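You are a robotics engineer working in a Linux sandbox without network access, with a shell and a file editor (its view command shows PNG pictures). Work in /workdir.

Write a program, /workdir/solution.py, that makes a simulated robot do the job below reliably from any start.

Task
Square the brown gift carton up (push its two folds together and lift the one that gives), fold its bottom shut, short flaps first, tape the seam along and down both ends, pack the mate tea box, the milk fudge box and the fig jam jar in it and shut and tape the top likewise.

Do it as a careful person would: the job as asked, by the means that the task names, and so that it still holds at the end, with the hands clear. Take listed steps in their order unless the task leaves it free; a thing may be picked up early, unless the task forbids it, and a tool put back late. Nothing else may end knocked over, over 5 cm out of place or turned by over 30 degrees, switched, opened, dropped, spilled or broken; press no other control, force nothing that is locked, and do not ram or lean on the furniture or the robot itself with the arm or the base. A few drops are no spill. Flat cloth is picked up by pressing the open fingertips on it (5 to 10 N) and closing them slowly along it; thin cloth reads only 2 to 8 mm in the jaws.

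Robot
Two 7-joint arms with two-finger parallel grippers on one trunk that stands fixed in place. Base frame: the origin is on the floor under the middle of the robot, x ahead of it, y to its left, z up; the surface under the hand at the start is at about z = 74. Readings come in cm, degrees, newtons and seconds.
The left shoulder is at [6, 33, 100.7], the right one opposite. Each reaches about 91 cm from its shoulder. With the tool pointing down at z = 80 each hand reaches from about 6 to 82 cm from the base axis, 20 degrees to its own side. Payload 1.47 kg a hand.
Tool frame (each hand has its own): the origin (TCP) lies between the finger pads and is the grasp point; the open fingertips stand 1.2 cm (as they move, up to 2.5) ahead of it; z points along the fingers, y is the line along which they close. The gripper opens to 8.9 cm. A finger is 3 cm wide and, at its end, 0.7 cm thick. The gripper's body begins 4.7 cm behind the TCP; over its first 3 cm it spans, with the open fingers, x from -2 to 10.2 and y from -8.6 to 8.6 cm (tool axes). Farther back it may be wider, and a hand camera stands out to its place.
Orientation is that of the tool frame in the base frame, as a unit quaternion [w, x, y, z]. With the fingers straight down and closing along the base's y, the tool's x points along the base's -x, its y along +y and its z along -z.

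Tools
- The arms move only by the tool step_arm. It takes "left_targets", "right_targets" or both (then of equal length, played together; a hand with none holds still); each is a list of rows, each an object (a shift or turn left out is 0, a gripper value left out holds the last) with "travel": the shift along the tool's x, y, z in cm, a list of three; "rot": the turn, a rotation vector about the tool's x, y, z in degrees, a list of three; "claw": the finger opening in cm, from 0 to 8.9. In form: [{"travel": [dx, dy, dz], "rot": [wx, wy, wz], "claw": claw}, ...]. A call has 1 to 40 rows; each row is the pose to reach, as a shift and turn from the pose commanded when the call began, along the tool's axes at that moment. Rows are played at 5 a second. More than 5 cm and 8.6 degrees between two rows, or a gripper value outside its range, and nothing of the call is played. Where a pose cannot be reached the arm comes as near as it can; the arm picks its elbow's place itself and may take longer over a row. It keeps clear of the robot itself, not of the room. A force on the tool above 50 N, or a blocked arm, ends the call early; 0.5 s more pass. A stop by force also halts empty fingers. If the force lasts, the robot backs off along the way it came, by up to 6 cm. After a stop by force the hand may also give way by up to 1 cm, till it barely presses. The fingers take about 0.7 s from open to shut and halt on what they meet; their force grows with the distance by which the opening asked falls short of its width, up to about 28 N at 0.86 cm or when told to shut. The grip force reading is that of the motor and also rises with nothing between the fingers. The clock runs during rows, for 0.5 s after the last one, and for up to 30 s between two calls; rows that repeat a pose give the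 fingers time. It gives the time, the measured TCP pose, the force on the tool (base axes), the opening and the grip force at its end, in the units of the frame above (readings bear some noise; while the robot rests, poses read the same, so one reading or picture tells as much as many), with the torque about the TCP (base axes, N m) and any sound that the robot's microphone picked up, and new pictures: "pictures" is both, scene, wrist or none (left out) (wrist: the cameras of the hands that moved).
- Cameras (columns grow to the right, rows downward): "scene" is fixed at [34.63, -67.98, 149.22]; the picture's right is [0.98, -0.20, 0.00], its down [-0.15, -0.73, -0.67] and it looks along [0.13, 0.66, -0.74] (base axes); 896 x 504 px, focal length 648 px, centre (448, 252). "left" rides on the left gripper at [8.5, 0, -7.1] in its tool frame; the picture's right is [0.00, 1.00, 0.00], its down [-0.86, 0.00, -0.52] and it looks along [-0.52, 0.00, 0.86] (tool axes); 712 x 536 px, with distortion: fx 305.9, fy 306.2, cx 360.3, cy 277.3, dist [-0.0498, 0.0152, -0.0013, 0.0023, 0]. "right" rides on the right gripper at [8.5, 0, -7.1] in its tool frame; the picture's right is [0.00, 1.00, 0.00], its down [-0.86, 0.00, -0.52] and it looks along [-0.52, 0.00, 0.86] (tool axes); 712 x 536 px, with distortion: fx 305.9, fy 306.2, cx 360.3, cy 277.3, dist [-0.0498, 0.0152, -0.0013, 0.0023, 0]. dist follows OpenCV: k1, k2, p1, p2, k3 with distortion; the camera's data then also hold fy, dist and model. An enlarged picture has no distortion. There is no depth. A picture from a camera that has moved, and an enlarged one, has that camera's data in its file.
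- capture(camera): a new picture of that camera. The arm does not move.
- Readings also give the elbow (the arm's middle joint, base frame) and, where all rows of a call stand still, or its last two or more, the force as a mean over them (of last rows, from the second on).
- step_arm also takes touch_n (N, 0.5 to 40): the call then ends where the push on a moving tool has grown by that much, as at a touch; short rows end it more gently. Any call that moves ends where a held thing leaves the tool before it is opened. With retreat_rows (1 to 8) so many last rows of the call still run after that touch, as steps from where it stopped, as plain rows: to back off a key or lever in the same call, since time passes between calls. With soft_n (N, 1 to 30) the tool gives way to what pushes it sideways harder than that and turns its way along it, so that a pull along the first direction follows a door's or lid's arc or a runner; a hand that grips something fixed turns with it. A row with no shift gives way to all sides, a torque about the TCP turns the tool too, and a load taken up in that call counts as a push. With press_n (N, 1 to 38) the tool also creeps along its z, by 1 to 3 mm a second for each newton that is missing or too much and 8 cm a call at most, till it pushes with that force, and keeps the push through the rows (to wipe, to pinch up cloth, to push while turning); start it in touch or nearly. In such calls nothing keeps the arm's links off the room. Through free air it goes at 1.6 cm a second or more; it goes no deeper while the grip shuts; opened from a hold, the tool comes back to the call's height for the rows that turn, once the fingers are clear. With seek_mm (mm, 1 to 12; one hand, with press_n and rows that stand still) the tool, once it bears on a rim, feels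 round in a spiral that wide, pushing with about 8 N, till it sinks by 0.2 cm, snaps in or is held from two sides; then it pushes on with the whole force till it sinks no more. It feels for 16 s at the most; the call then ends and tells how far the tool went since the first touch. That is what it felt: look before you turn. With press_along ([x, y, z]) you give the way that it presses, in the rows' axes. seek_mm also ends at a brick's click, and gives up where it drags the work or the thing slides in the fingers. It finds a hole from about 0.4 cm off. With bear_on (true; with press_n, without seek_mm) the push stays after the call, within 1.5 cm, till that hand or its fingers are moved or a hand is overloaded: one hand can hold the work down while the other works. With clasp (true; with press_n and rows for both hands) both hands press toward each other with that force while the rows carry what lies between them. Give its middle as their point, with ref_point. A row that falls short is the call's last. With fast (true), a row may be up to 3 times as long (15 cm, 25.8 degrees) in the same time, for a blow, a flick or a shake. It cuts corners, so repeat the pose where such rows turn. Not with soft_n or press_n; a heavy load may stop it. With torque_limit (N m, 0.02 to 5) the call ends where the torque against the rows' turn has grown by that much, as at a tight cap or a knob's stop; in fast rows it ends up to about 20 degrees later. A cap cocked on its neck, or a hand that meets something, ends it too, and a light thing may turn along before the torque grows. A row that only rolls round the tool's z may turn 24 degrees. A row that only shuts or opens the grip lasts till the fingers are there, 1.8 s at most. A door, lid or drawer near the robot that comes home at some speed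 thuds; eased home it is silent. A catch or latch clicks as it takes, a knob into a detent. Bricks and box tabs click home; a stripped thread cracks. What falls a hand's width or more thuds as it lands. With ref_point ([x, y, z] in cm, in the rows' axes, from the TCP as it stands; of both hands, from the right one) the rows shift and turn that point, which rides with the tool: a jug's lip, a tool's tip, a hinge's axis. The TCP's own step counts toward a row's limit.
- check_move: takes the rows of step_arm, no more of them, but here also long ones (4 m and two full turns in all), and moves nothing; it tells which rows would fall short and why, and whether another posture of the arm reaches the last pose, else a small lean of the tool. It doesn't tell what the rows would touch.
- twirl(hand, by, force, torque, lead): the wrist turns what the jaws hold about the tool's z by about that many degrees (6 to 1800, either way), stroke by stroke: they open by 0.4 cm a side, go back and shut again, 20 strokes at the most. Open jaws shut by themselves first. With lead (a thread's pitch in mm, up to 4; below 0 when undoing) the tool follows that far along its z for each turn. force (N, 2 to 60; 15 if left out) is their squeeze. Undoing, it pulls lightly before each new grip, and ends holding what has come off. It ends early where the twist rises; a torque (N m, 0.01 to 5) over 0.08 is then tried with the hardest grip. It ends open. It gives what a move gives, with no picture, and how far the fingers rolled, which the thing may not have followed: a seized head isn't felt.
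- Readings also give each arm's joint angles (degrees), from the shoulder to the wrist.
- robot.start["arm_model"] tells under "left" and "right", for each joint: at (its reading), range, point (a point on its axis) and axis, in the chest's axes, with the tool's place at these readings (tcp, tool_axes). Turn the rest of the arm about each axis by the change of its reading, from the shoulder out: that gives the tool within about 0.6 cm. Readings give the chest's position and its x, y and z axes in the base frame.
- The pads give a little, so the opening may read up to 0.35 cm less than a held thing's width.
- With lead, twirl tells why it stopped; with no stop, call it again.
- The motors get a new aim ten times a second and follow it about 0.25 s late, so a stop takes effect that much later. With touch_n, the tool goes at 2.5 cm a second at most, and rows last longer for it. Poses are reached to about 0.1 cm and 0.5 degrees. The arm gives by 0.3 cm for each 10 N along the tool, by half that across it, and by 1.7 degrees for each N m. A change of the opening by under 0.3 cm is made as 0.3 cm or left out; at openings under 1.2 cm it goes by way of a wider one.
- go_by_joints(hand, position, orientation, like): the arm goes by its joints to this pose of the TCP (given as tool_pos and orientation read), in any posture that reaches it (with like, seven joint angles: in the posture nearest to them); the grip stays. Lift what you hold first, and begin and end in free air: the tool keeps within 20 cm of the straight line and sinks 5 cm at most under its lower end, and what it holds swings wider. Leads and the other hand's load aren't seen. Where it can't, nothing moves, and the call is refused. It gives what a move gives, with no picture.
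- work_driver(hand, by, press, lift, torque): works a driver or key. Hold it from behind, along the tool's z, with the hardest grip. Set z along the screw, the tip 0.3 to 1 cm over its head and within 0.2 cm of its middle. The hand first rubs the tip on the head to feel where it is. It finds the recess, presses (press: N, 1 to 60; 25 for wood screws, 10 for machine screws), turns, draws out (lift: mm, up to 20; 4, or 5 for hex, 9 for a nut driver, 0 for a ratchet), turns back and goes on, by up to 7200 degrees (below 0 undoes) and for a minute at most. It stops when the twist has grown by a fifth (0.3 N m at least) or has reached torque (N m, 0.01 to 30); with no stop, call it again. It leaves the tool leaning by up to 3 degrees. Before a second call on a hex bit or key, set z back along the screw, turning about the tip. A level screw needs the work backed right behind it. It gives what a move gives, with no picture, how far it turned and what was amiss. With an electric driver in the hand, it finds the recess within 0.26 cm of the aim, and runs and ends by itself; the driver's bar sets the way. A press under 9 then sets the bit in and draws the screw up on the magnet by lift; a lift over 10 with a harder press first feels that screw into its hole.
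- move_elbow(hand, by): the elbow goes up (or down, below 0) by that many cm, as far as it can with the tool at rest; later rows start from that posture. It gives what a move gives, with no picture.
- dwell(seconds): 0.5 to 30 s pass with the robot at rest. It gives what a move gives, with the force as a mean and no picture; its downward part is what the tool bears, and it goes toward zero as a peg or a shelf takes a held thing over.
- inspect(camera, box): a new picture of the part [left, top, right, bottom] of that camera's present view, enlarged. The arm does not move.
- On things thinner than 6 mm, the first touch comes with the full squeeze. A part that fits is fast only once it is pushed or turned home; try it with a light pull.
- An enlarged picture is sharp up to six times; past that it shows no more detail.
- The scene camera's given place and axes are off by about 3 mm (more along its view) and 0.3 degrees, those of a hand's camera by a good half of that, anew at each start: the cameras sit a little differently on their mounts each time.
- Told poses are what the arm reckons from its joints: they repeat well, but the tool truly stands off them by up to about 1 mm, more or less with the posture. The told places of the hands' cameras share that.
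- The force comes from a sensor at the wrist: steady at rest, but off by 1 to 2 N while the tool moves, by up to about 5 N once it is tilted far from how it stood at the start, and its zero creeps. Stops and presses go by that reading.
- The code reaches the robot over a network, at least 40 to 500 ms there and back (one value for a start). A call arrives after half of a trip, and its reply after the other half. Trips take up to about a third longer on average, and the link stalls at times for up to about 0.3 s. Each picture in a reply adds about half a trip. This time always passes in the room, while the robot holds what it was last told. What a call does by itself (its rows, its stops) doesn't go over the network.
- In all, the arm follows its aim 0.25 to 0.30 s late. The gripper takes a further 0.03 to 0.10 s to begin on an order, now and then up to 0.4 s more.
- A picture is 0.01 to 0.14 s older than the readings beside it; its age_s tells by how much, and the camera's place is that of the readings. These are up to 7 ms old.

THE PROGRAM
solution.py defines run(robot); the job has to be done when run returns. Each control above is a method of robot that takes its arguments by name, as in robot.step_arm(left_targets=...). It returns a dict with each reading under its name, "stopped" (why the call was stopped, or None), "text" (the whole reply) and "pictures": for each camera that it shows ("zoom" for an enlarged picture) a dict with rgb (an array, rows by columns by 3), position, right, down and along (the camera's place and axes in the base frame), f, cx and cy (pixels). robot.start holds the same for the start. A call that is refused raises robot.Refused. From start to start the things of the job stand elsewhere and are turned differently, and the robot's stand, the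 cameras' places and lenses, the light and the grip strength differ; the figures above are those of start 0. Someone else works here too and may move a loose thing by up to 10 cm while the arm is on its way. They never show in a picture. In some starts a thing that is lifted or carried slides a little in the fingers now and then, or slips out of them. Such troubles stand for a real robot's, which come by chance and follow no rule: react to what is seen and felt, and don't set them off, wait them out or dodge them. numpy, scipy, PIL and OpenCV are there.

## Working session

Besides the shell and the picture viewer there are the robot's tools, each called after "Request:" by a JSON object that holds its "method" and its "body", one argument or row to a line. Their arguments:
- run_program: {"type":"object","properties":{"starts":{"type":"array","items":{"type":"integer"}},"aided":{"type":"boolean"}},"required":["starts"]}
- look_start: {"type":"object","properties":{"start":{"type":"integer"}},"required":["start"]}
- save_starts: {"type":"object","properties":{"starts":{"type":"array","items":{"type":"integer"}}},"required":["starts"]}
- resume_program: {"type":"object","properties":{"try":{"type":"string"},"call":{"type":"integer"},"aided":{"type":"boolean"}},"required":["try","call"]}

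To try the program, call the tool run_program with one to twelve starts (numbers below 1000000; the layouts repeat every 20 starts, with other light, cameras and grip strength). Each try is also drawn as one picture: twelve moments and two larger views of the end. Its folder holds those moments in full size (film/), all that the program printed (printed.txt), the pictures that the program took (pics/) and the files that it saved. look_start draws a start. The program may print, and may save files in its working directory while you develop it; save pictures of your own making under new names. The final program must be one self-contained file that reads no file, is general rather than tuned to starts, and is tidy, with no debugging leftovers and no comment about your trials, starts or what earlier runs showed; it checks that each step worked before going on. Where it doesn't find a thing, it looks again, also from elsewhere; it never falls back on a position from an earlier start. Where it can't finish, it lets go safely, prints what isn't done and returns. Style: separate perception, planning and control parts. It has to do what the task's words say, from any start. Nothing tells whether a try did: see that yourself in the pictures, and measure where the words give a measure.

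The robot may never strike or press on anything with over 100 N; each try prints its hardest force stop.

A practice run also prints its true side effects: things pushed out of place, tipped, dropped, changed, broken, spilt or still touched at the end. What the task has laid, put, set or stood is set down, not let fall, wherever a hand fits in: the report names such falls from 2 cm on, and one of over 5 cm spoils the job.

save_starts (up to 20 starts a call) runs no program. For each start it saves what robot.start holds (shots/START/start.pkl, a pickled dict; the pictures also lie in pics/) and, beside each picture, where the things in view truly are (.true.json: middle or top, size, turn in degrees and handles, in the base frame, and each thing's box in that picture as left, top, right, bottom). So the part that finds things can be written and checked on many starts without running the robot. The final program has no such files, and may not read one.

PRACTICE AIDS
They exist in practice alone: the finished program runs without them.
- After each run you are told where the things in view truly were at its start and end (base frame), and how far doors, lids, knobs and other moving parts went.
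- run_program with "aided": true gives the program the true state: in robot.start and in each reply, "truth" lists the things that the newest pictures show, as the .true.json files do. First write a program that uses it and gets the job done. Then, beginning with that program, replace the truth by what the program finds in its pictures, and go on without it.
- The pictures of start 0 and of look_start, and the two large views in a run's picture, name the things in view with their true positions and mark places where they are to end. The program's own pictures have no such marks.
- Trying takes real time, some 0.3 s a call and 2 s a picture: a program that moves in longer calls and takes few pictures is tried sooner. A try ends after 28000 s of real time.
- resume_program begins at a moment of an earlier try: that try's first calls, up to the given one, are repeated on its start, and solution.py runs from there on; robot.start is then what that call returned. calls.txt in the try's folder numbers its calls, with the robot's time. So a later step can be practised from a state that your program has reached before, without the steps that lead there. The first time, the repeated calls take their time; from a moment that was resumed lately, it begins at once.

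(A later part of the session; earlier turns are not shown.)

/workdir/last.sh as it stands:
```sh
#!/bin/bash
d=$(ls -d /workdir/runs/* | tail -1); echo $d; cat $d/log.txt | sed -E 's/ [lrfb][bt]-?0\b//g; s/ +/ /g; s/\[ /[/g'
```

View /workdir/v/a.png

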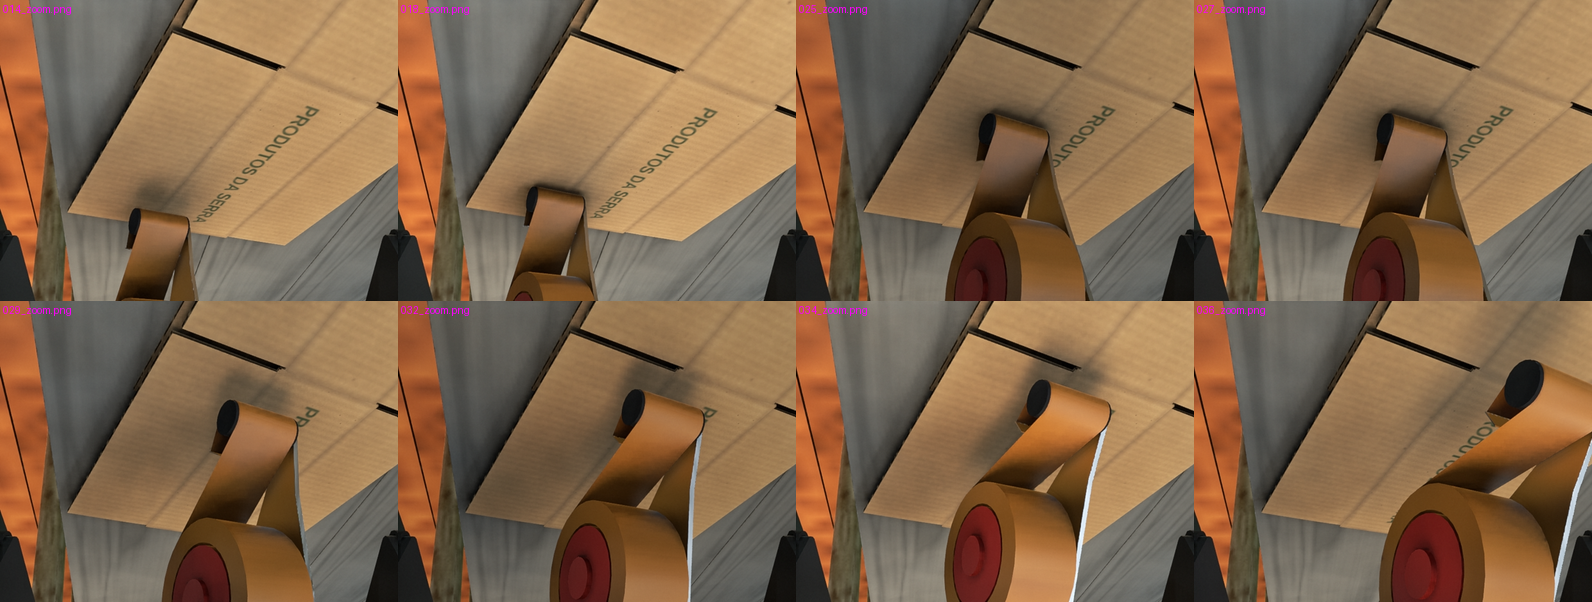

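```bash
cd /workdir && ls dev runs && cat dev/base.py && cat dev/steps.py
```

```text
dev:
base.py
e1.py
e2.py
e3.py
e4.py
e5.py
e6.py
kin.py
steps.py
t1.py
view.py

runs:
002_start0
003_start0
004_start0
005_start0
006_start0
007_start0
008_start0
009_start0
010_start0
011_start0
012_start0
013_start0
014_start0
015_start0
import numpy as np, cv2, json, pickle
from scipy.spatial.transform import Rotation as Rot
np.set_printoptions(precision=2, suppress=True, linewidth=150)
def unit(v):
    v=np.asarray(v,float); return v/np.linalg.norm(v)
def q2R(q): return Rot.from_quat([q[1],q[2],q[3],q[0]]).as_matrix()
def R2q(R):
    q=Rot.from_matrix(R).as_quat(); return [float(q[3]),float(q[0]),float(q[1]),float(q[2])]
def frame(z,y=None,x=None):
    z=unit(z)
    if y is not None:
        y=np.asarray(y,float); y=unit(y-z*(y@z)); x=np.cross(y,z)
    else:
        x=np.asarray(x,float); x=unit(x-z*(x@z)); y=np.cross(z,x)
    return np.column_stack([x,y,z])
def rot(axis,deg): return Rot.from_rotvec(unit(axis)*np.radians(deg)).as_matrix()
DOWN=frame([0,0,-1],y=[0,1,0])
class Bot:
    def __init__(s,robot):
        s.r=robot; s.last=robot.start; s.n=0
        s.p={};s.R={}
        for h in('left','right'): s.sync(h)
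    def sync(s,h):
        s.p[h]=np.array(s.last[h+'_tool_pos'],float); s.R[h]=q2R(s.last[h+'_orientation'])
    def move(s,left=None,right=None,step=4.0,turn=8.0,hold=0,**kw):
        """each: list of (p,R,claw) waypoints"""
        W={h:w for h,w in(('left',left),('right',right)) if w is not None}
        for h in W:
            if isinstance(W[h],tuple): W[h]=[W[h]]
        n=max(len(w) for w in W.values())
        cur={h:(s.p[h],s.R[h]) for h in W}; rows={h:[] for h in W}
        for i in range(n):
            k=1; T={}
            for h,w in W.items():
                p,R,c=w[min(i,len(w)-1)]
                p=cur[h][0] if p is None else np.asarray(p,float); R=cur[h][1] if R is None else R
                rv=Rot.from_matrix(cur[h][1].T@R).as_rotvec(); T[h]=(p,R,c,rv)
                k=max(k,int(np.ceil(np.linalg.norm(p-cur[h][0])/step)),int(np.ceil(np.degrees(np.linalg.norm(rv))/turn)))
            for h,(p,R,c,rv) in T.items():
                for j in range(1,k+1):
                    rows[h].append((cur[h][0]+(p-cur[h][0])*j/k,cur[h][1]@Rot.from_rotvec(rv*j/k).as_matrix(),c))
                cur[h]=(p,R)
        for h in W: rows[h]+= [rows[h][-1]]*hold
        N=len(next(iter(rows.values())))
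        pics=kw.pop('pictures',None)
        for a in range(0,N,40):
            A={}
            for h in W:
                L=[]
                for p,R,c in rows[h][a:a+40]:
                    d={'travel':(s.R[h].T@(p-s.p[h])).tolist(),'rot':np.degrees(Rot.from_matrix(s.R[h].T@R).as_rotvec()).tolist()}
                    if c is not None: d['claw']=float(c)
                    L.append(d)
                A[h+'_targets']=L
            if pics and a+40>=N: A['pictures']=pics
            s.last=s.r.step_arm(**A,**kw)
            bad=s.last['stopped']
            for h in W:
                path=[(s.p[h],s.R[h],None)]+rows[h][a:a+40]
                s.p[h],s.R[h],_=path[-1]
                mp=np.array(s.last[h+'_tool_pos']); mR=q2R(s.last[h+'_orientation']); F=np.linalg.norm(s.last[h+'_contact_force'])
                e=np.linalg.norm(s.p[h]-mp); ea=np.degrees(Rot.from_matrix(s.R[h].T@mR).magnitude())
                if bad or 'press_n' in kw or 'soft_n' in kw or e>0.6+0.12*F or ea>2+0.3*F:
                    if not(bad and 'as much as was asked' in bad): print('  !',h,'stopped',(bad or '')[:200],'err %.2f %.1f'%(e,ea),[l for l in s.last['text'].split('\n') if l.split(':')[0] not in s.last][:3],s.last[h+'_joint angles'])
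                    s.sync(h)
            if bad: break
        return s.last
    def q(s,h): return np.radians(s.last[h+'_joint angles'])
    def joints(s,h,p,R,like=None):
        kw={} if like is None else {'like':np.degrees(like).tolist()}
        s.last=s.r.go_by_joints(hand=h,position=[float(x) for x in p],orientation=R2q(R),**kw); s.sync(h)
        print('  joints',h,s.last[h+'_joint angles'],s.last['stopped'],'err %.2f'%np.linalg.norm(s.p[h]-p))
    def say(s,tag=''):
        L=s.last
        print(tag,'t=%.1f'%L['time'],*['%s p%s F%s g%.2f/%.0f'%(h[0].upper(),np.array(L[h+'_tool_pos']),np.array(L[h+'_contact_force']),L[h+'_finger_gap'],L[h+'_finger_force']) for h in('left','right')])
    def cam_pose(s,target,dist,along,right):
        """tool pose whose camera looks at target"""
        a=unit(along); r=np.asarray(right,float); r=unit(r-a*(r@a)); d=np.cross(a,r)
        C=np.column_stack([[0,1,0],unit([-.856,0,-.517]),unit([-.517,0,.856])])
        R=np.column_stack([r,d,a])@C.T
        return np.asarray(target)-a*dist-R@np.array([8.5,0,-7.1]),R
def truth(rep): return {t['name'].replace('brown gift carton','c').strip():t for t in (rep.get('truth') or [])} if not isinstance(rep.get('truth'),dict) else {t['name'].replace('brown gift carton','c').strip():t for t in rep['truth']['things']}
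Z=np.array([0,0,1.])
def angles(rep):
    T=truth(rep); o=[]
    for n,k in (('right wall','RW'),('back wall','BW'),('left wall','LW'),('left bottom flap','lb'),('right bottom flap','rb'),('front bottom flap','fb'),('back bottom flap','bb'),('left top flap','lt'),('right top flap','rt'),('front top flap','ft'),('back top flap','bt')):
        if 'c '+n in T: o.append('%s%.0f'%(k,T['c '+n]['now']))
    c=T.get('c')
    return ' '.join(o)+(' | %s y%s t%s'%(c['centre'],c['yaw'],c['tilt']) if c else '')
def tip(gap): return 1.2+1.3*np.sqrt(max(0,1-(gap/8.9)**2))
_log=open('log.txt','w')
def print(*a):
    _log.write(' '.join(str(x) for x in a)+'\n'); _log.flush()
def square(b,c,u,seq):
    v=np.cross(Z,u)
    FL=c-12*u; FR=c+29.2*u
    R0=frame(-Z,x=-v)
    pl=FL-1.6*u+Z*2.58
    pr=FR+1.9*u+Z*2.62
    b.move(left=[(pl+15*Z,R0,0),(pl+1*Z,R0,0)],right=[(pr+15*Z,R0,0),(pr+1*Z,R0,0)])
    b.move(left=[(pl,None,None)],right=[(pr,None,None)],step=0.5)
    for i in range(12):
        F=(np.dot(b.last['right_contact_force'],u)-np.dot(b.last['left_contact_force'],u))/2
        if F>17: break
        d=np.clip((20-F)*0.035,0.15,0.5); pl=pl+d*u; pr=pr-d*u
        b.move(left=(pl,None,None),right=(pr,None,None),step=0.25,hold=1)
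    b.say('sq')
    pl=pl-0.045*F*u; pr=pr+0.045*F*u
    def pose(th,ex,tmax):
        tm=max(th,tmax); t9=min(tm,90)
        tl=np.clip((t9-40)*0.9,0,62); s=0.8*17*(1-cosd(t9))
        RL=rot(v,-tl)@R0
        d=np.interp(t9,[45,85],[0,2.0])
        tipL=pl-2.5*Z+(ex+s)*u+Z*0.7*sind(tl)+d*(cosd(t9)/sind(t9)*u+Z)+u*0.7*(1-cosd(tl))
        if tm>90: tipL=tipL+(-u*0.4+Z*.45)*min(tm-90,40)
        off=np.interp(th,[2,10,80,110],[0.6,0.68,0.7,0.8]) if th>=tmax else 0.5
        q=pr+(17*(cosd(th)-1)+s)*u+(17*sind(th)-off)*Z-ex*u
        return (tipL-2.5*RL[:,2],RL,None),(q,R0,None)
    prev=2; tmax=0
    EX=lambda t:np.interp(t,[2,20,35,60],[0.045*F,0.045*F,.25,.1]) if tmax<60 else 0.1
    for th,wait in seq:
        L=[pose(x,EX(x),tmax) for x in np.linspace(prev,th,2+int(abs(th-prev)/4))[1:]]; prev=th; tmax=max(tmax,th)
        r=b.move(left=[l[0] for l in L],right=[l[1] for l in L],step=2,hold=2,pictures='both'); b.say(th); print('   ',angles(r))
        if wait: b.r.dwell(seconds=wait); print('   waited',angles(b.r.capture(camera='scene')))
        if th==20 and truth(r)['c right wall']['now']<5: return r
    return r
def clasp_pose(c,e,sg,up,beta,out=0,g=8.9):
    z=-sg*e*cosd(beta)-up*sind(beta); R=frame(z,x=up)
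    corner=c+sg*(12.15+out)*e
    return corner-tip(g)*z-R[:,0]*1.5*np.clip(beta/8,-1,1),R,g
def flip1(b,c,e):
    """c: middle of the lying tube"""
    HS=(('left',1),('right',-1))
    def poses(psi,out=0,dz=0):
        Rc=rot(e,psi); h=8.7*abs(cosd(psi))+13.5*abs(sind(psi))+dz
        cc=np.r_[c[:2],74+h]
        return {h_:clasp_pose(cc,e,sg,rot(e,psi-45)@Z,28,out) for h_,sg in HS}
    for h,sg in HS:
        p,R,g=poses(0,3)[h]
        path=[(p+18*Z,R),(p+9*Z,R)]+[poses(s)[h][:2] for s in range(0,91,9)]
        b.joints(h,p+18*Z,R,posture(b,h,path))
    P=poses(0,3); b.move(**P); P=poses(0,.6); b.move(**P,pictures='both'); b.say('near')
    out=.6
    for i in range(12):
        F=(np.dot(b.last['left_contact_force'],e)-np.dot(b.last['right_contact_force'],e))/2
        if F>6: break
        out-=0.15; b.move(**poses(0,out),hold=1); b.say('clasp %.2f'%out)
    prev=0
    for psi,dz in((0,1.5),(45,1.5),(90,1.5),(90,0.2),(90,-0.1)):
        L=[poses(s,out,dz) for s in np.linspace(prev,psi,10)]; prev=psi
        r=b.move(left=[l['left'] for l in L],right=[l['right'] for l in L],hold=1,pictures='scene'); b.say(psi); print('   ',angles(r),r['left_joint angles'],r['right_joint angles'])
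    b.move(**poses(90,1.5,-0.1),step=.4)
    P=poses(90,5,-0.1); b.move(**P)
    r=b.move(**{h:(P[h][0]+18*Z,None,None) for h in P},pictures='both'); print(angles(r))
def standing(rep):
    T=truth(rep); t=T['c inside']; a=np.radians(t['yaw']); e=-np.array([np.cos(a),np.sin(a),0])
    if e[1]<0: e=-e
    return np.r_[t['top'][:2],74.],e
def on_flap(hinge,inw,phi,r,R,gap=0.0):
    """closed fingertip resting on the outer face of a flap"""
    d=inw*sind(phi)+Z*cosd(phi); n=-inw*cosd(phi)+Z*sind(phi)
    corners=np.array([[x,y,z] for x in(-1.5,1.5) for y,z in((-.7,2.5),(.7,2.5),(-1.3,1.5),(1.3,1.5))])@R.T
    tipc=2.5*R[:,2]
    return hinge+r*d-tipc+n*(0.2+gap-((corners-tipc)@n).min()),R,0
def look(b,tag=''):
    T=[]
    for cam in('scene','left','right'):
        T+=b.r.capture(camera=cam)['truth']
        if cam!='scene' and sum('flap' in n for n in {t['name'] for t in T})>=6: break
    print('   ',tag,angles({'truth':T})); return {'truth':T}
def short_flaps(b,c,e,zc,seq,r=6.3):
    HS=(('left',1),('right',-1)); f=np.cross(e,Z)
    def poses(phi):
        o={}
        for h,sg in HS:
            t=np.interp(phi,[0,90],[55,35]); R=frame(-Z*cosd(t)-sg*e*sind(t),x=-sg*e)
            o[h]=on_flap(c+sg*12.15*e+(zc-.4)*Z,-sg*e,phi,r,R)
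        return o
    P=poses(-25); b.move(**{h:[(P[h][0]+8*Z,P[h][1],0),P[h]] for h in P}); prev=-25
    for phi,wait in seq:
        L=[poses(x) for x in np.linspace(prev,phi,2+int(abs(phi-prev)/8))[1:]]; prev=phi
        rr=b.move(left=[l['left'] for l in L],right=[l['right'] for l in L],hold=2+wait,touch_n=14,pictures='wrist'); b.say(phi); print('   ',angles(rr))
        if rr['stopped']: print('STOP'); break
    b.move(**{h:(b.p[h]+14*Z+sg*4*e,None,None) for h,sg in HS}); look(b)
GAM=45
GT=np.column_stack([[cosd(GAM),0,sind(GAM)],[0,-1,0],[sind(GAM),0,-cosd(GAM)]])
GP=np.array([-19.3,3.3,0.6])
def gun_tool(roller,G,claw=None): return roller+G@GP,G@GT,claw
def gun_frame(m,lean):
    """m: drawing direction (level); lean forward in degrees"""
    a=-Z*cosd(lean)-m*sind(lean); bb=-m*cosd(lean)+Z*sind(lean)
    return np.column_stack([a,bb,np.cross(a,bb)])
def say2(b,tag,h='right'):
    L=b.last; extra=[l for l in L['text'].split('\n') if l.split(':')[0] not in L and 'joints allow' not in l]
    print(tag,'t%.1f'%L['time'],'F',np.array(L[h+'_contact_force']),'M',np.array(L[h+'_moment']),'g%.2f/%.0f'%(L[h+'_finger_gap'],L[h+'_finger_force']),extra or '',{k:v for k,v in L.items() if 'sound' in k} or '')
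def pick_gun(b,centre,yaw,use):
    G=rot(Z,yaw); roller=np.r_[centre[:2],76.9]+G@[14.1,-5,0]
    p,R,_=gun_tool(roller,G)
    roll=[(p+np.array([0,5,35])*(k/10)+(1-k/10)*15*Z,R@rot(Z,-18*k)) for k in range(11)]
    b.joints('right',p+15*Z,R,posture(b,'right',[(p+15*Z,R),(p+7*Z,R),(p,R),(p+7*Z,R)]+roll+use))
    b.move(right=[(p+4*Z,R,5)]); b.move(right=[(p,R,5)],touch_n=5,step=1,pictures='wrist'); say2(b,'at')
    b.move(right=(p,R,0),hold=5); say2(b,'grip')
    b.move(right=(p+3*Z,R,0),step=.7,hold=4,pictures='wrist'); say2(b,'lift'); print(truth(b.last).get('red tape gun'))
    b.move(right=[(p+15*Z,R,0)]+[(a,c,0) for a,c in roll],step=2,turn=6,hold=3,pictures='both'); say2(b,'rolled'); print(truth(b.last).get('red tape gun'),b.last['right_joint angles'])
    return roller,G
```

```bash
cd /workdir && cat dev/kin.py | cut -c1-220 && cat dev/e6.py && cat mk.sh mont.py dev/view.py
```

```text
MODEL={'arm_model': {'left': {'at': [34.63, -28.21, -15.73, 122.04, -7.38, 85.31, -158.67], 'range': [[-175.0, 175.0], [-116.0, 118.0], [-175.0, 175.0], [-3.0, 181.0], [-175.0, 175.0], [-95.0, 178.0], [-175.0, 175.0]], '
class Kin:
    """batched kinematics of one arm"""
    def __init__(s,start,h):
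        start=start if 'arm_model' in start else MODEL; m=start['arm_model'][h]; s.h=h
        s.at=np.radians(m['at']); s.lim=np.radians(m['range'])
        o=np.array(start['chest position'])
        s.pt=np.array(m['point'])+o; s.ax=np.array([unit(a) for a in m['axis']])
        s.tcp=np.array(m['tcp'])+o
        U,_,V=np.linalg.svd(np.array(m['tool_axes']).T); s.R0=U@V
        s.K=np.array([[[0,-a[2],a[1]],[a[2],0,-a[0]],[-a[1],a[0],0]] for a in s.ax])
    def fk(s,q):
        n=len(q); R=np.tile(np.eye(3),(n,1,1)); t=np.zeros((n,3)); P=[];A=[]
        for i in range(7):
            P.append(R@s.pt[i]+t); A.append(R@s.ax[i])
            d=(q[:,i]-s.at[i])[:,None,None]
            R=R@(np.eye(3)+np.sin(d)*s.K[i]+(1-np.cos(d))*(s.K[i]@s.K[i]))
            t=P[-1]-R@s.pt[i]
        return R@s.tcp+t,R@s.R0,np.stack(P,1),np.stack(A,1)
    def ik(s,p,R,q,n=40):
        q=np.array(q,float)
        for it in range(n+1):
            pp,RR,P,A=s.fk(q)
            e=np.hstack([(p-pp)/30,Rot.from_matrix(R@RR.transpose(0,2,1)).as_rotvec()])
            err=30*np.linalg.norm(e,axis=1)
            if it==n or err.max()<0.02: break
            J=np.concatenate([np.cross(A,pp[:,None]-P)/30,A],2)
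            dq=(J@np.linalg.solve(J.transpose(0,2,1)@J+5e-4*np.eye(6),e[...,None]))[...,0]
            q=np.clip(q+dq*np.minimum(1,0.4/(1e-9+np.abs(dq).max(1)))[:,None],s.lim[:,0],s.lim[:,1])
        return q,err,P,A
    def margin(s,q): return np.degrees(np.minimum(q-s.lim[:,0],s.lim[:,1]-q).min(1))
    def seeds(s,n=300):
        g=np.random.default_rng(1)
        lo=np.radians([-60,-70,-170,20,-170,-80,-170]); hi=np.radians([170,100,170,170,170,170,170])
        return g.uniform(lo,hi,(n,7))
    def follow(s,path,q0=None):
        q,err,P,A=s.ik(*path[0],s.seeds() if q0 is None else q0,60)
        q=q[err<0.1]
        if not len(q): return None
        Q=[];E=[];low=[];sv=[]
        for p,R in path:
            q,err,P,A=s.ik(p,R,q,8); Q.append(q);E.append(err); low.append(P[:,2:6,2].min(1)-74)
            J=np.concatenate([np.cross(A,p-P)/30,A],2); sv.append(np.linalg.svd(J,compute_uv=False)[:,-1])
        Q=np.array(Q)
        return dict(Q=Q,err=np.max(E,0),margin=np.min([s.margin(q) for q in Q],0),low=np.min(low,0),sv=np.min(sv,0))
X=np.array([1.,0,0]);Y=np.array([0,1.,0])
def posture(b,h,path,w=0.08):
    K=Kin(b.r.start,h); q0=b.q(h)
    r=K.follow(path,np.vstack([q0[None],K.seeds()]))
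    d=np.degrees(np.abs(r['Q'][0]-q0))@np.array([1,1,1,1,.5,.5,.2])
    sc=np.minimum(r['margin'],25)+np.minimum(r['low'],16)*2+100*np.minimum(r['sv'],.25)-100*(r['err']>.2)-w*d
    i=np.argmax(sc); print('  plan',h,'m%.0f low%.0f sv%.2f e%.1f'%(r['margin'][i],r['low'][i],r['sv'][i],r['err'][i]),np.degrees(r['Q'][0,i]).round(),np.degrees(r['Q'][-1,i]).round())
    return r['Q'][0,i]
def cosd(a): return np.cos(np.radians(a))
def sind(a): return np.sin(np.radians(a))
def run(robot):
    b=Bot(robot)
    top=75.4; m=unit([0.342,0.94,0]); s0=np.array([34,-26,top+1.2])
    G=gun_frame(m,10)
    use=[gun_tool(s0+d,G)[:2] for d in(10*Z,0*Z,15*m)]
    pl,RL=b.cam_pose(s0+8*m,38,[0.2,-.8,-.6],[1,0,0])
    b.joints('left',pl,RL,posture(b,'left',[(pl,RL)]))
    pick_gun(b,np.array([47.9,-48.6,76.9]),10,use)
    def shot(): 
        r=robot.inspect(camera='left',box=[240,170,480,370]); t=truth(r).get('red tape gun'); print('     ',t)
    b.move(right=[gun_tool(s0+8*Z,G),gun_tool(s0+2*Z,G)],hold=3); say2(b,'over'); shot()
    b.move(right=[gun_tool(s0-2*Z,G)],touch_n=4,step=.2); say2(b,'touch'); b.say()
    s1=b.p['right']-G@GP; print(s1)
    s1=s1-0.25*Z
    b.move(right=[gun_tool(s1,G)],hold=3); say2(b,'press'); shot()
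    for k in range(1,5):
        b.move(right=[gun_tool(s1+3*k*m,G)],step=.5); say2(b,'draw')
    shot()
    s2=s1+12*m
    b.move(right=[gun_tool(s2+4*Z+3*m,G)],step=.5,hold=2); say2(b,'up'); shot()
    for lean in(-5,-20,-35):
        b.move(right=[gun_tool(s2+4*Z+(3+(10-lean)/15)*m,gun_frame(m,lean))],step=.5,turn=3,hold=2); say2(b,'lean %d'%lean); shot()
    b.move(right=[gun_tool(s2+8*Z+12*m,gun_frame(m,-35))],step=.5,turn=3,hold=2,pictures='both'); say2(b,'away'); shot()
cd /workdir; cat dev/base.py dev/kin.py dev/steps.py dev/$1.py > solution.py; python3 -m py_compile solution.py
import sys,glob
from PIL import Image,ImageDraw
# usage: mont.py run cols scale crop(l,t,r,b or -) names...
run=sys.argv[1]; d=sorted(glob.glob('/workdir/runs/*'))[-1] if run=='-' else glob.glob('/workdir/runs/%03d_*'%int(run))[0]
cols=int(sys.argv[2]); sc=float(sys.argv[3]); crop=None if sys.argv[4]=='-' else tuple(map(int,sys.argv[4].split(',')))
fs=[]
for n in sys.argv[5:]: fs+=sorted(glob.glob(d+'/'+(n if '/' in n else 'pics/'+n)+'*.png')+glob.glob(d+'/'+n+'*.jpg'))
ims=[]
for f in fs:
    im=Image.open(f).convert('RGB')
    if crop: im=im.crop(crop)
    im=im.resize((int(im.width*sc),int(im.height*sc)),Image.LANCZOS); ImageDraw.Draw(im).text((3,3),f.split('/')[-1],fill=(255,0,255)); ims.append(im)
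w=max(i.width for i in ims);h=max(i.height for i in ims)
W=Image.new('RGB',(w*min(cols,len(ims)),h*((len(ims)+cols-1)//cols)))
for i,im in enumerate(ims): W.paste(im,(i%cols*w,i//cols*h))
W.save('/workdir/v/a.png'); print(W.size,len(ims))
import numpy as np, cv2, json
def load(path):
    c=json.load(open(path+'.json')); im=cv2.imread(path+'.png')
    for k in('position','right','down','along'): c[k]=np.array(c[k],float)
    c['im']=im; return c
def KD(c): return np.array([[c['f'],0,c['cx']],[0,c.get('fy',c['f']),c['cy']],[0,0,1]]),np.array(c.get('dist',[0]*5),float)
def proj(c,P):
    P=np.asarray(P,float).reshape(-1,3); R=np.array([c['right'],c['down'],c['along']]); K,D=KD(c)
    return cv2.projectPoints((P-c['position'])@R.T,np.zeros(3),np.zeros(3),K,D)[0][:,0]
def ortho(c,o,e1,e2,r1,r2,s=20,grid=True):
    a=np.arange(r1[0],r1[1],1/s); b=np.arange(r2[0],r2[1],1/s)
    A,B=np.meshgrid(a,b); P=np.asarray(o)+A[...,None]*e1+B[...,None]*e2
    uv=proj(c,P).reshape(*A.shape,2).astype(np.float32)
    im=cv2.remap(c['im'],uv[...,0],uv[...,1],cv2.INTER_CUBIC)
    if grid:
        ov=im.copy()
        for x in range(int(np.ceil(r1[0])),int(r1[1])+1):
            X=int(round((x-r1[0])*s)); cv2.line(ov,(X,0),(X,im.shape[0]),(255,255,0) if x%5 else (0,0,255),1)
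        for y in range(int(np.ceil(r2[0])),int(r2[1])+1):
            Y=int(round((y-r2[0])*s)); cv2.line(ov,(0,Y),(im.shape[1],Y),(255,255,0) if y%5 else (0,0,255),1)
        im=cv2.addWeighted(im,.7,ov,.3,0)
        for x in range(int(np.ceil(r1[0]/5))*5,int(r1[1])+1,5): cv2.putText(im,str(x),(int((x-r1[0])*s)+2,12),0,.45,(0,0,255),1)
        for y in range(int(np.ceil(r2[0]/5))*5,int(r2[1])+1,5): cv2.putText(im,str(y),(2,int((y-r2[0])*s)-2),0,.45,(0,0,255),1)
    return im
def ray(c,uv):
    K,D=KD(c); x=cv2.undistortPoints(np.array([[uv]],float),K,D)[0,0]
    d=c['right']*x[0]+c['down']*x[1]+c['along']; return d/np.linalg.norm(d)
def tri(obs):
    A=np.zeros((3,3));b=np.zeros(3)
    for c,uv in obs:
        d=ray(c,uv); M=np.eye(3)-np.outer(d,d); A+=M;b+=M@c['position']
    p=np.linalg.solve(A,b); return p,[float(np.linalg.norm(proj(c,p)[0]-uv)) for c,uv in obs]
```

```bash
cd /workdir && ./last.sh | cut -c1-260; ls runs/015_start0/pics | grep png | tr '\n' ' '; cat runs/015_start0/calls.txt | cut -c1-100; python3 mont.py 15 3 0.62 - 00 01 | tail -1
```

```text
/workdir/runs/015_start0
 plan left m29 low41 sv0.38 e0.0 [57. -26. -7. 152. 6. 31. 143.] [57. -26. -7. 152. 6. 31. 143.]
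 joints left [56.4, -25.7, -6.7, 151.5, 6.0, 31.6, 142.8] None err 0.03
 plan right m15 low25 sv0.31 e0.0 [49. -40. -78. 133. 160. -23. 148.] [69. 12. -5. 122. 128. -63. 112.]
 joints right [49.1, -40.5, -78.3, 132.5, 160.9, -23.2, 147.0] None err 0.05
at t16.9 F [-0.3 -0.4 -0.1] M [0. -0.03 0.05] g5.00/0 
grip t19.2 F [0.6 -0.5 -0.3] M [-0.19 0.12 0.06] g2.20/28 
lift t21.6 F [0. -0.4 -4.4] M [-0.12 0.26 0.05] g2.20/28 
{'name': 'red tape gun', 'centre': [47.9, -48.6, 79.9], 'size': [30.7, 12.5, 5.8], 'yaw': 10.0, 'tilt': 0, 'foot_top_z': [76.9, 82.8], 'handles': [[39.0, -52.0, 79.9]]}
rolled t32.2 F [0.2 -0.3 -4.1] M [0.09 0.06 0.04] g2.20/27 
{'name': 'red tape gun', 'centre': [44.0, -47.7, 107.3], 'size': [30.7, 12.5, 5.8], 'yaw': -105.0, 'tilt': 90, 'foot_top_z': [91.9, 122.7], 'handles': [[43.8, -46.0, 116.6]]} [76.0, -65.8, -42.5, 119.3, 118.6, -71.8, 25.8]
over t35.3 F [0.2 -0.5 -4.4] M [0.11 -0.01 0.03] g2.20/28 
 {'name': 'red tape gun', 'centre': [33.3, -28.3, 93.3], 'size': [30.7, 12.5, 5.8], 'yaw': -110.0, 'tilt': 90, 'foot_top_z': [77.1, 109.5], 'handles': [[34.4, -25.1, 102.2]]}
touch t38.8 F [-0.1 -0.4 -4.1] M [0.08 -0.04 0.04] g2.20/28 
 t=38.8 L p[31.34 0.92 95.69] F[-0.1 0.2 -0.2] g8.87/0 R p[33.57 -25.7 95.78] F[-0.1 -0.4 -4.1] g2.20/28
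[34.1 -26. 76.2]
press t40.2 F [-0.1 -0.8 4.4] M [-0.05 -0.22 0.06] g2.20/28 
 {'name': 'red tape gun', 'centre': [33.3, -28.3, 91.0], 'size': [30.7, 12.5, 5.8], 'yaw': -109.0, 'tilt': 90, 'foot_top_z': [74.7, 107.2], 'handles': [[34.4, -25.1, 99.8]]}
draw t42.1 F [-0.8 -1.4 5.7] M [-0.18 0. 0.01] g2.20/28 
draw t43.9 F [-1.1 -2. 8.1] M [-0.22 0.06 0.03] g2.20/28 
draw t45.9 F [-1.6 -2.4 9.9] M [-0.35 0.05 0.02] g2.20/29 
draw t49.5 F [-0.4 -2.2 12. ] M [-0.27 -0.08 0.06] g2.20/28 
 {'name': 'red tape gun', 'centre': [37.1, -17.5, 91.4], 'size': [30.7, 12.5, 5.8], 'yaw': -108.0, 'tilt': 90, 'foot_top_z': [75.1, 107.6], 'handles': [[38.2, -14.3, 100.2]]}
 ! right stopped err 4.82 0.9 [] [-10.2, 32.9, 85.6, 134.0, 105.9, -89.2, 131.4]
up t50.4 F [-0.6 -2.2 12. ] M [-0.26 -0.09 0.07] g2.20/28 
 {'name': 'red tape gun', 'centre': [37.1, -17.5, 91.4], 'size': [30.7, 12.5, 5.8], 'yaw': -108.0, 'tilt': 90, 'foot_top_z': [75.1, 107.6], 'handles': [[38.2, -14.3, 100.2]]}
lean -5 t52.7 F [0.1 -0.4 -4.1] M [0.04 0.02 0.04] g2.20/28 
 {'name': 'red tape gun', 'centre': [37.5, -16.9, 93.0], 'size': [30.7, 12.5, 5.8], 'yaw': 79.0, 'tilt': 89, 'foot_top_z': [77.1, 108.9], 'handles': [[37.9, -16.1, 102.4]]}
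lean -20 t55.6 F [0. -0.2 -4.2] M [-0.04 0.03 0.03] g2.20/28 
 {'name': 'red tape gun', 'centre': [36.7, -19.0, 90.8], 'size': [30.7, 12.5, 5.8], 'yaw': 73.0, 'tilt': 89, 'foot_top_z': [74.2, 107.4], 'handles': [[36.3, -20.6, 100.2]]}
 ! right stopped err 1.06 4.5 [] [-95.3, 32.0, 162.4, 174.7, 89.5, -51.9, 172.6]
lean -35 t58.5 F [0. -0.3 -4.3] M [-0.08 0.03 0.06] g2.20/28 
 {'name': 'red tape gun', 'centre': [36.3, -20.0, 88.9], 'size': [30.7, 12.5, 5.8], 'yaw': 72.0, 'tilt': 89, 'foot_top_z': [72.4, 105.3], 'handles': [[35.3, -23.1, 97.8]]}
away t62.2 F [-0.1 -0.6 -4.3] M [-0.08 0.02 0.1 ] g2.20/28 
 {'name': 'red tape gun', 'centre': [38.1, -14.9, 92.6], 'size': [30.7, 12.5, 5.8], 'yaw': 71.0, 'tilt': 90, 'foot_top_z': [76.4, 108.8], 'handles': [[36.8, -18.6, 101.3]]}
000_left.png 000_right.png 000_scene.png 006_right.png 009_right.png 012_right.png 012_scene.png 014_zoom.png 018_zoom.png 025_zoom.png 027_zoom.png 029_zoom.png 032_zoom.png 034_zoom.png 035_right.png 035_scene.png 036_zoom.png 1 6.8 s go_by_joints
2 13.4 s go_by_joints
3 14.7 s step_arm
4 16.9 s step_arm
5 19.2 s step_arm
6 21.6 s step_arm
7 30.2 s step_arm
8 32.2 s step_arm
9 35.3 s step_arm
10 35.4 s inspect
11 38.8 s step_arm
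12 40.2 s step_arm
13 40.3 s inspect
14 42.1 s step_arm
15 43.9 s step_arm
16 45.9 s step_arm
17 49.5 s step_arm
18 49.5 s inspect
19 50.4 s step_arm
20 50.4 s inspect
21 52.7 s step_arm
22 52.7 s inspect
23 55.6 s step_arm
24 55.6 s inspect
25 58.5 s step_arm
26 58.5 s inspect
27 62.2 s step_arm
28 62.3 s inspect
(1665, 1002) 9
```

View /workdir/start0/pics/000_scene.png

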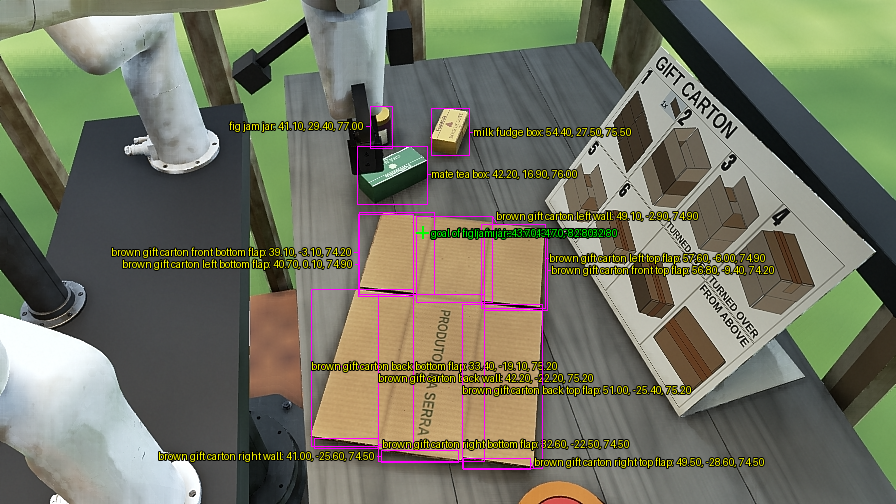

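```bash
cd /workdir && python3 mont.py 15 3 0.75 - 014_z 018_z 025_z 027_z 029_z 036_z; ls v
```

```text
(1602, 808) 6
a.png
m0.png
m1.png
```

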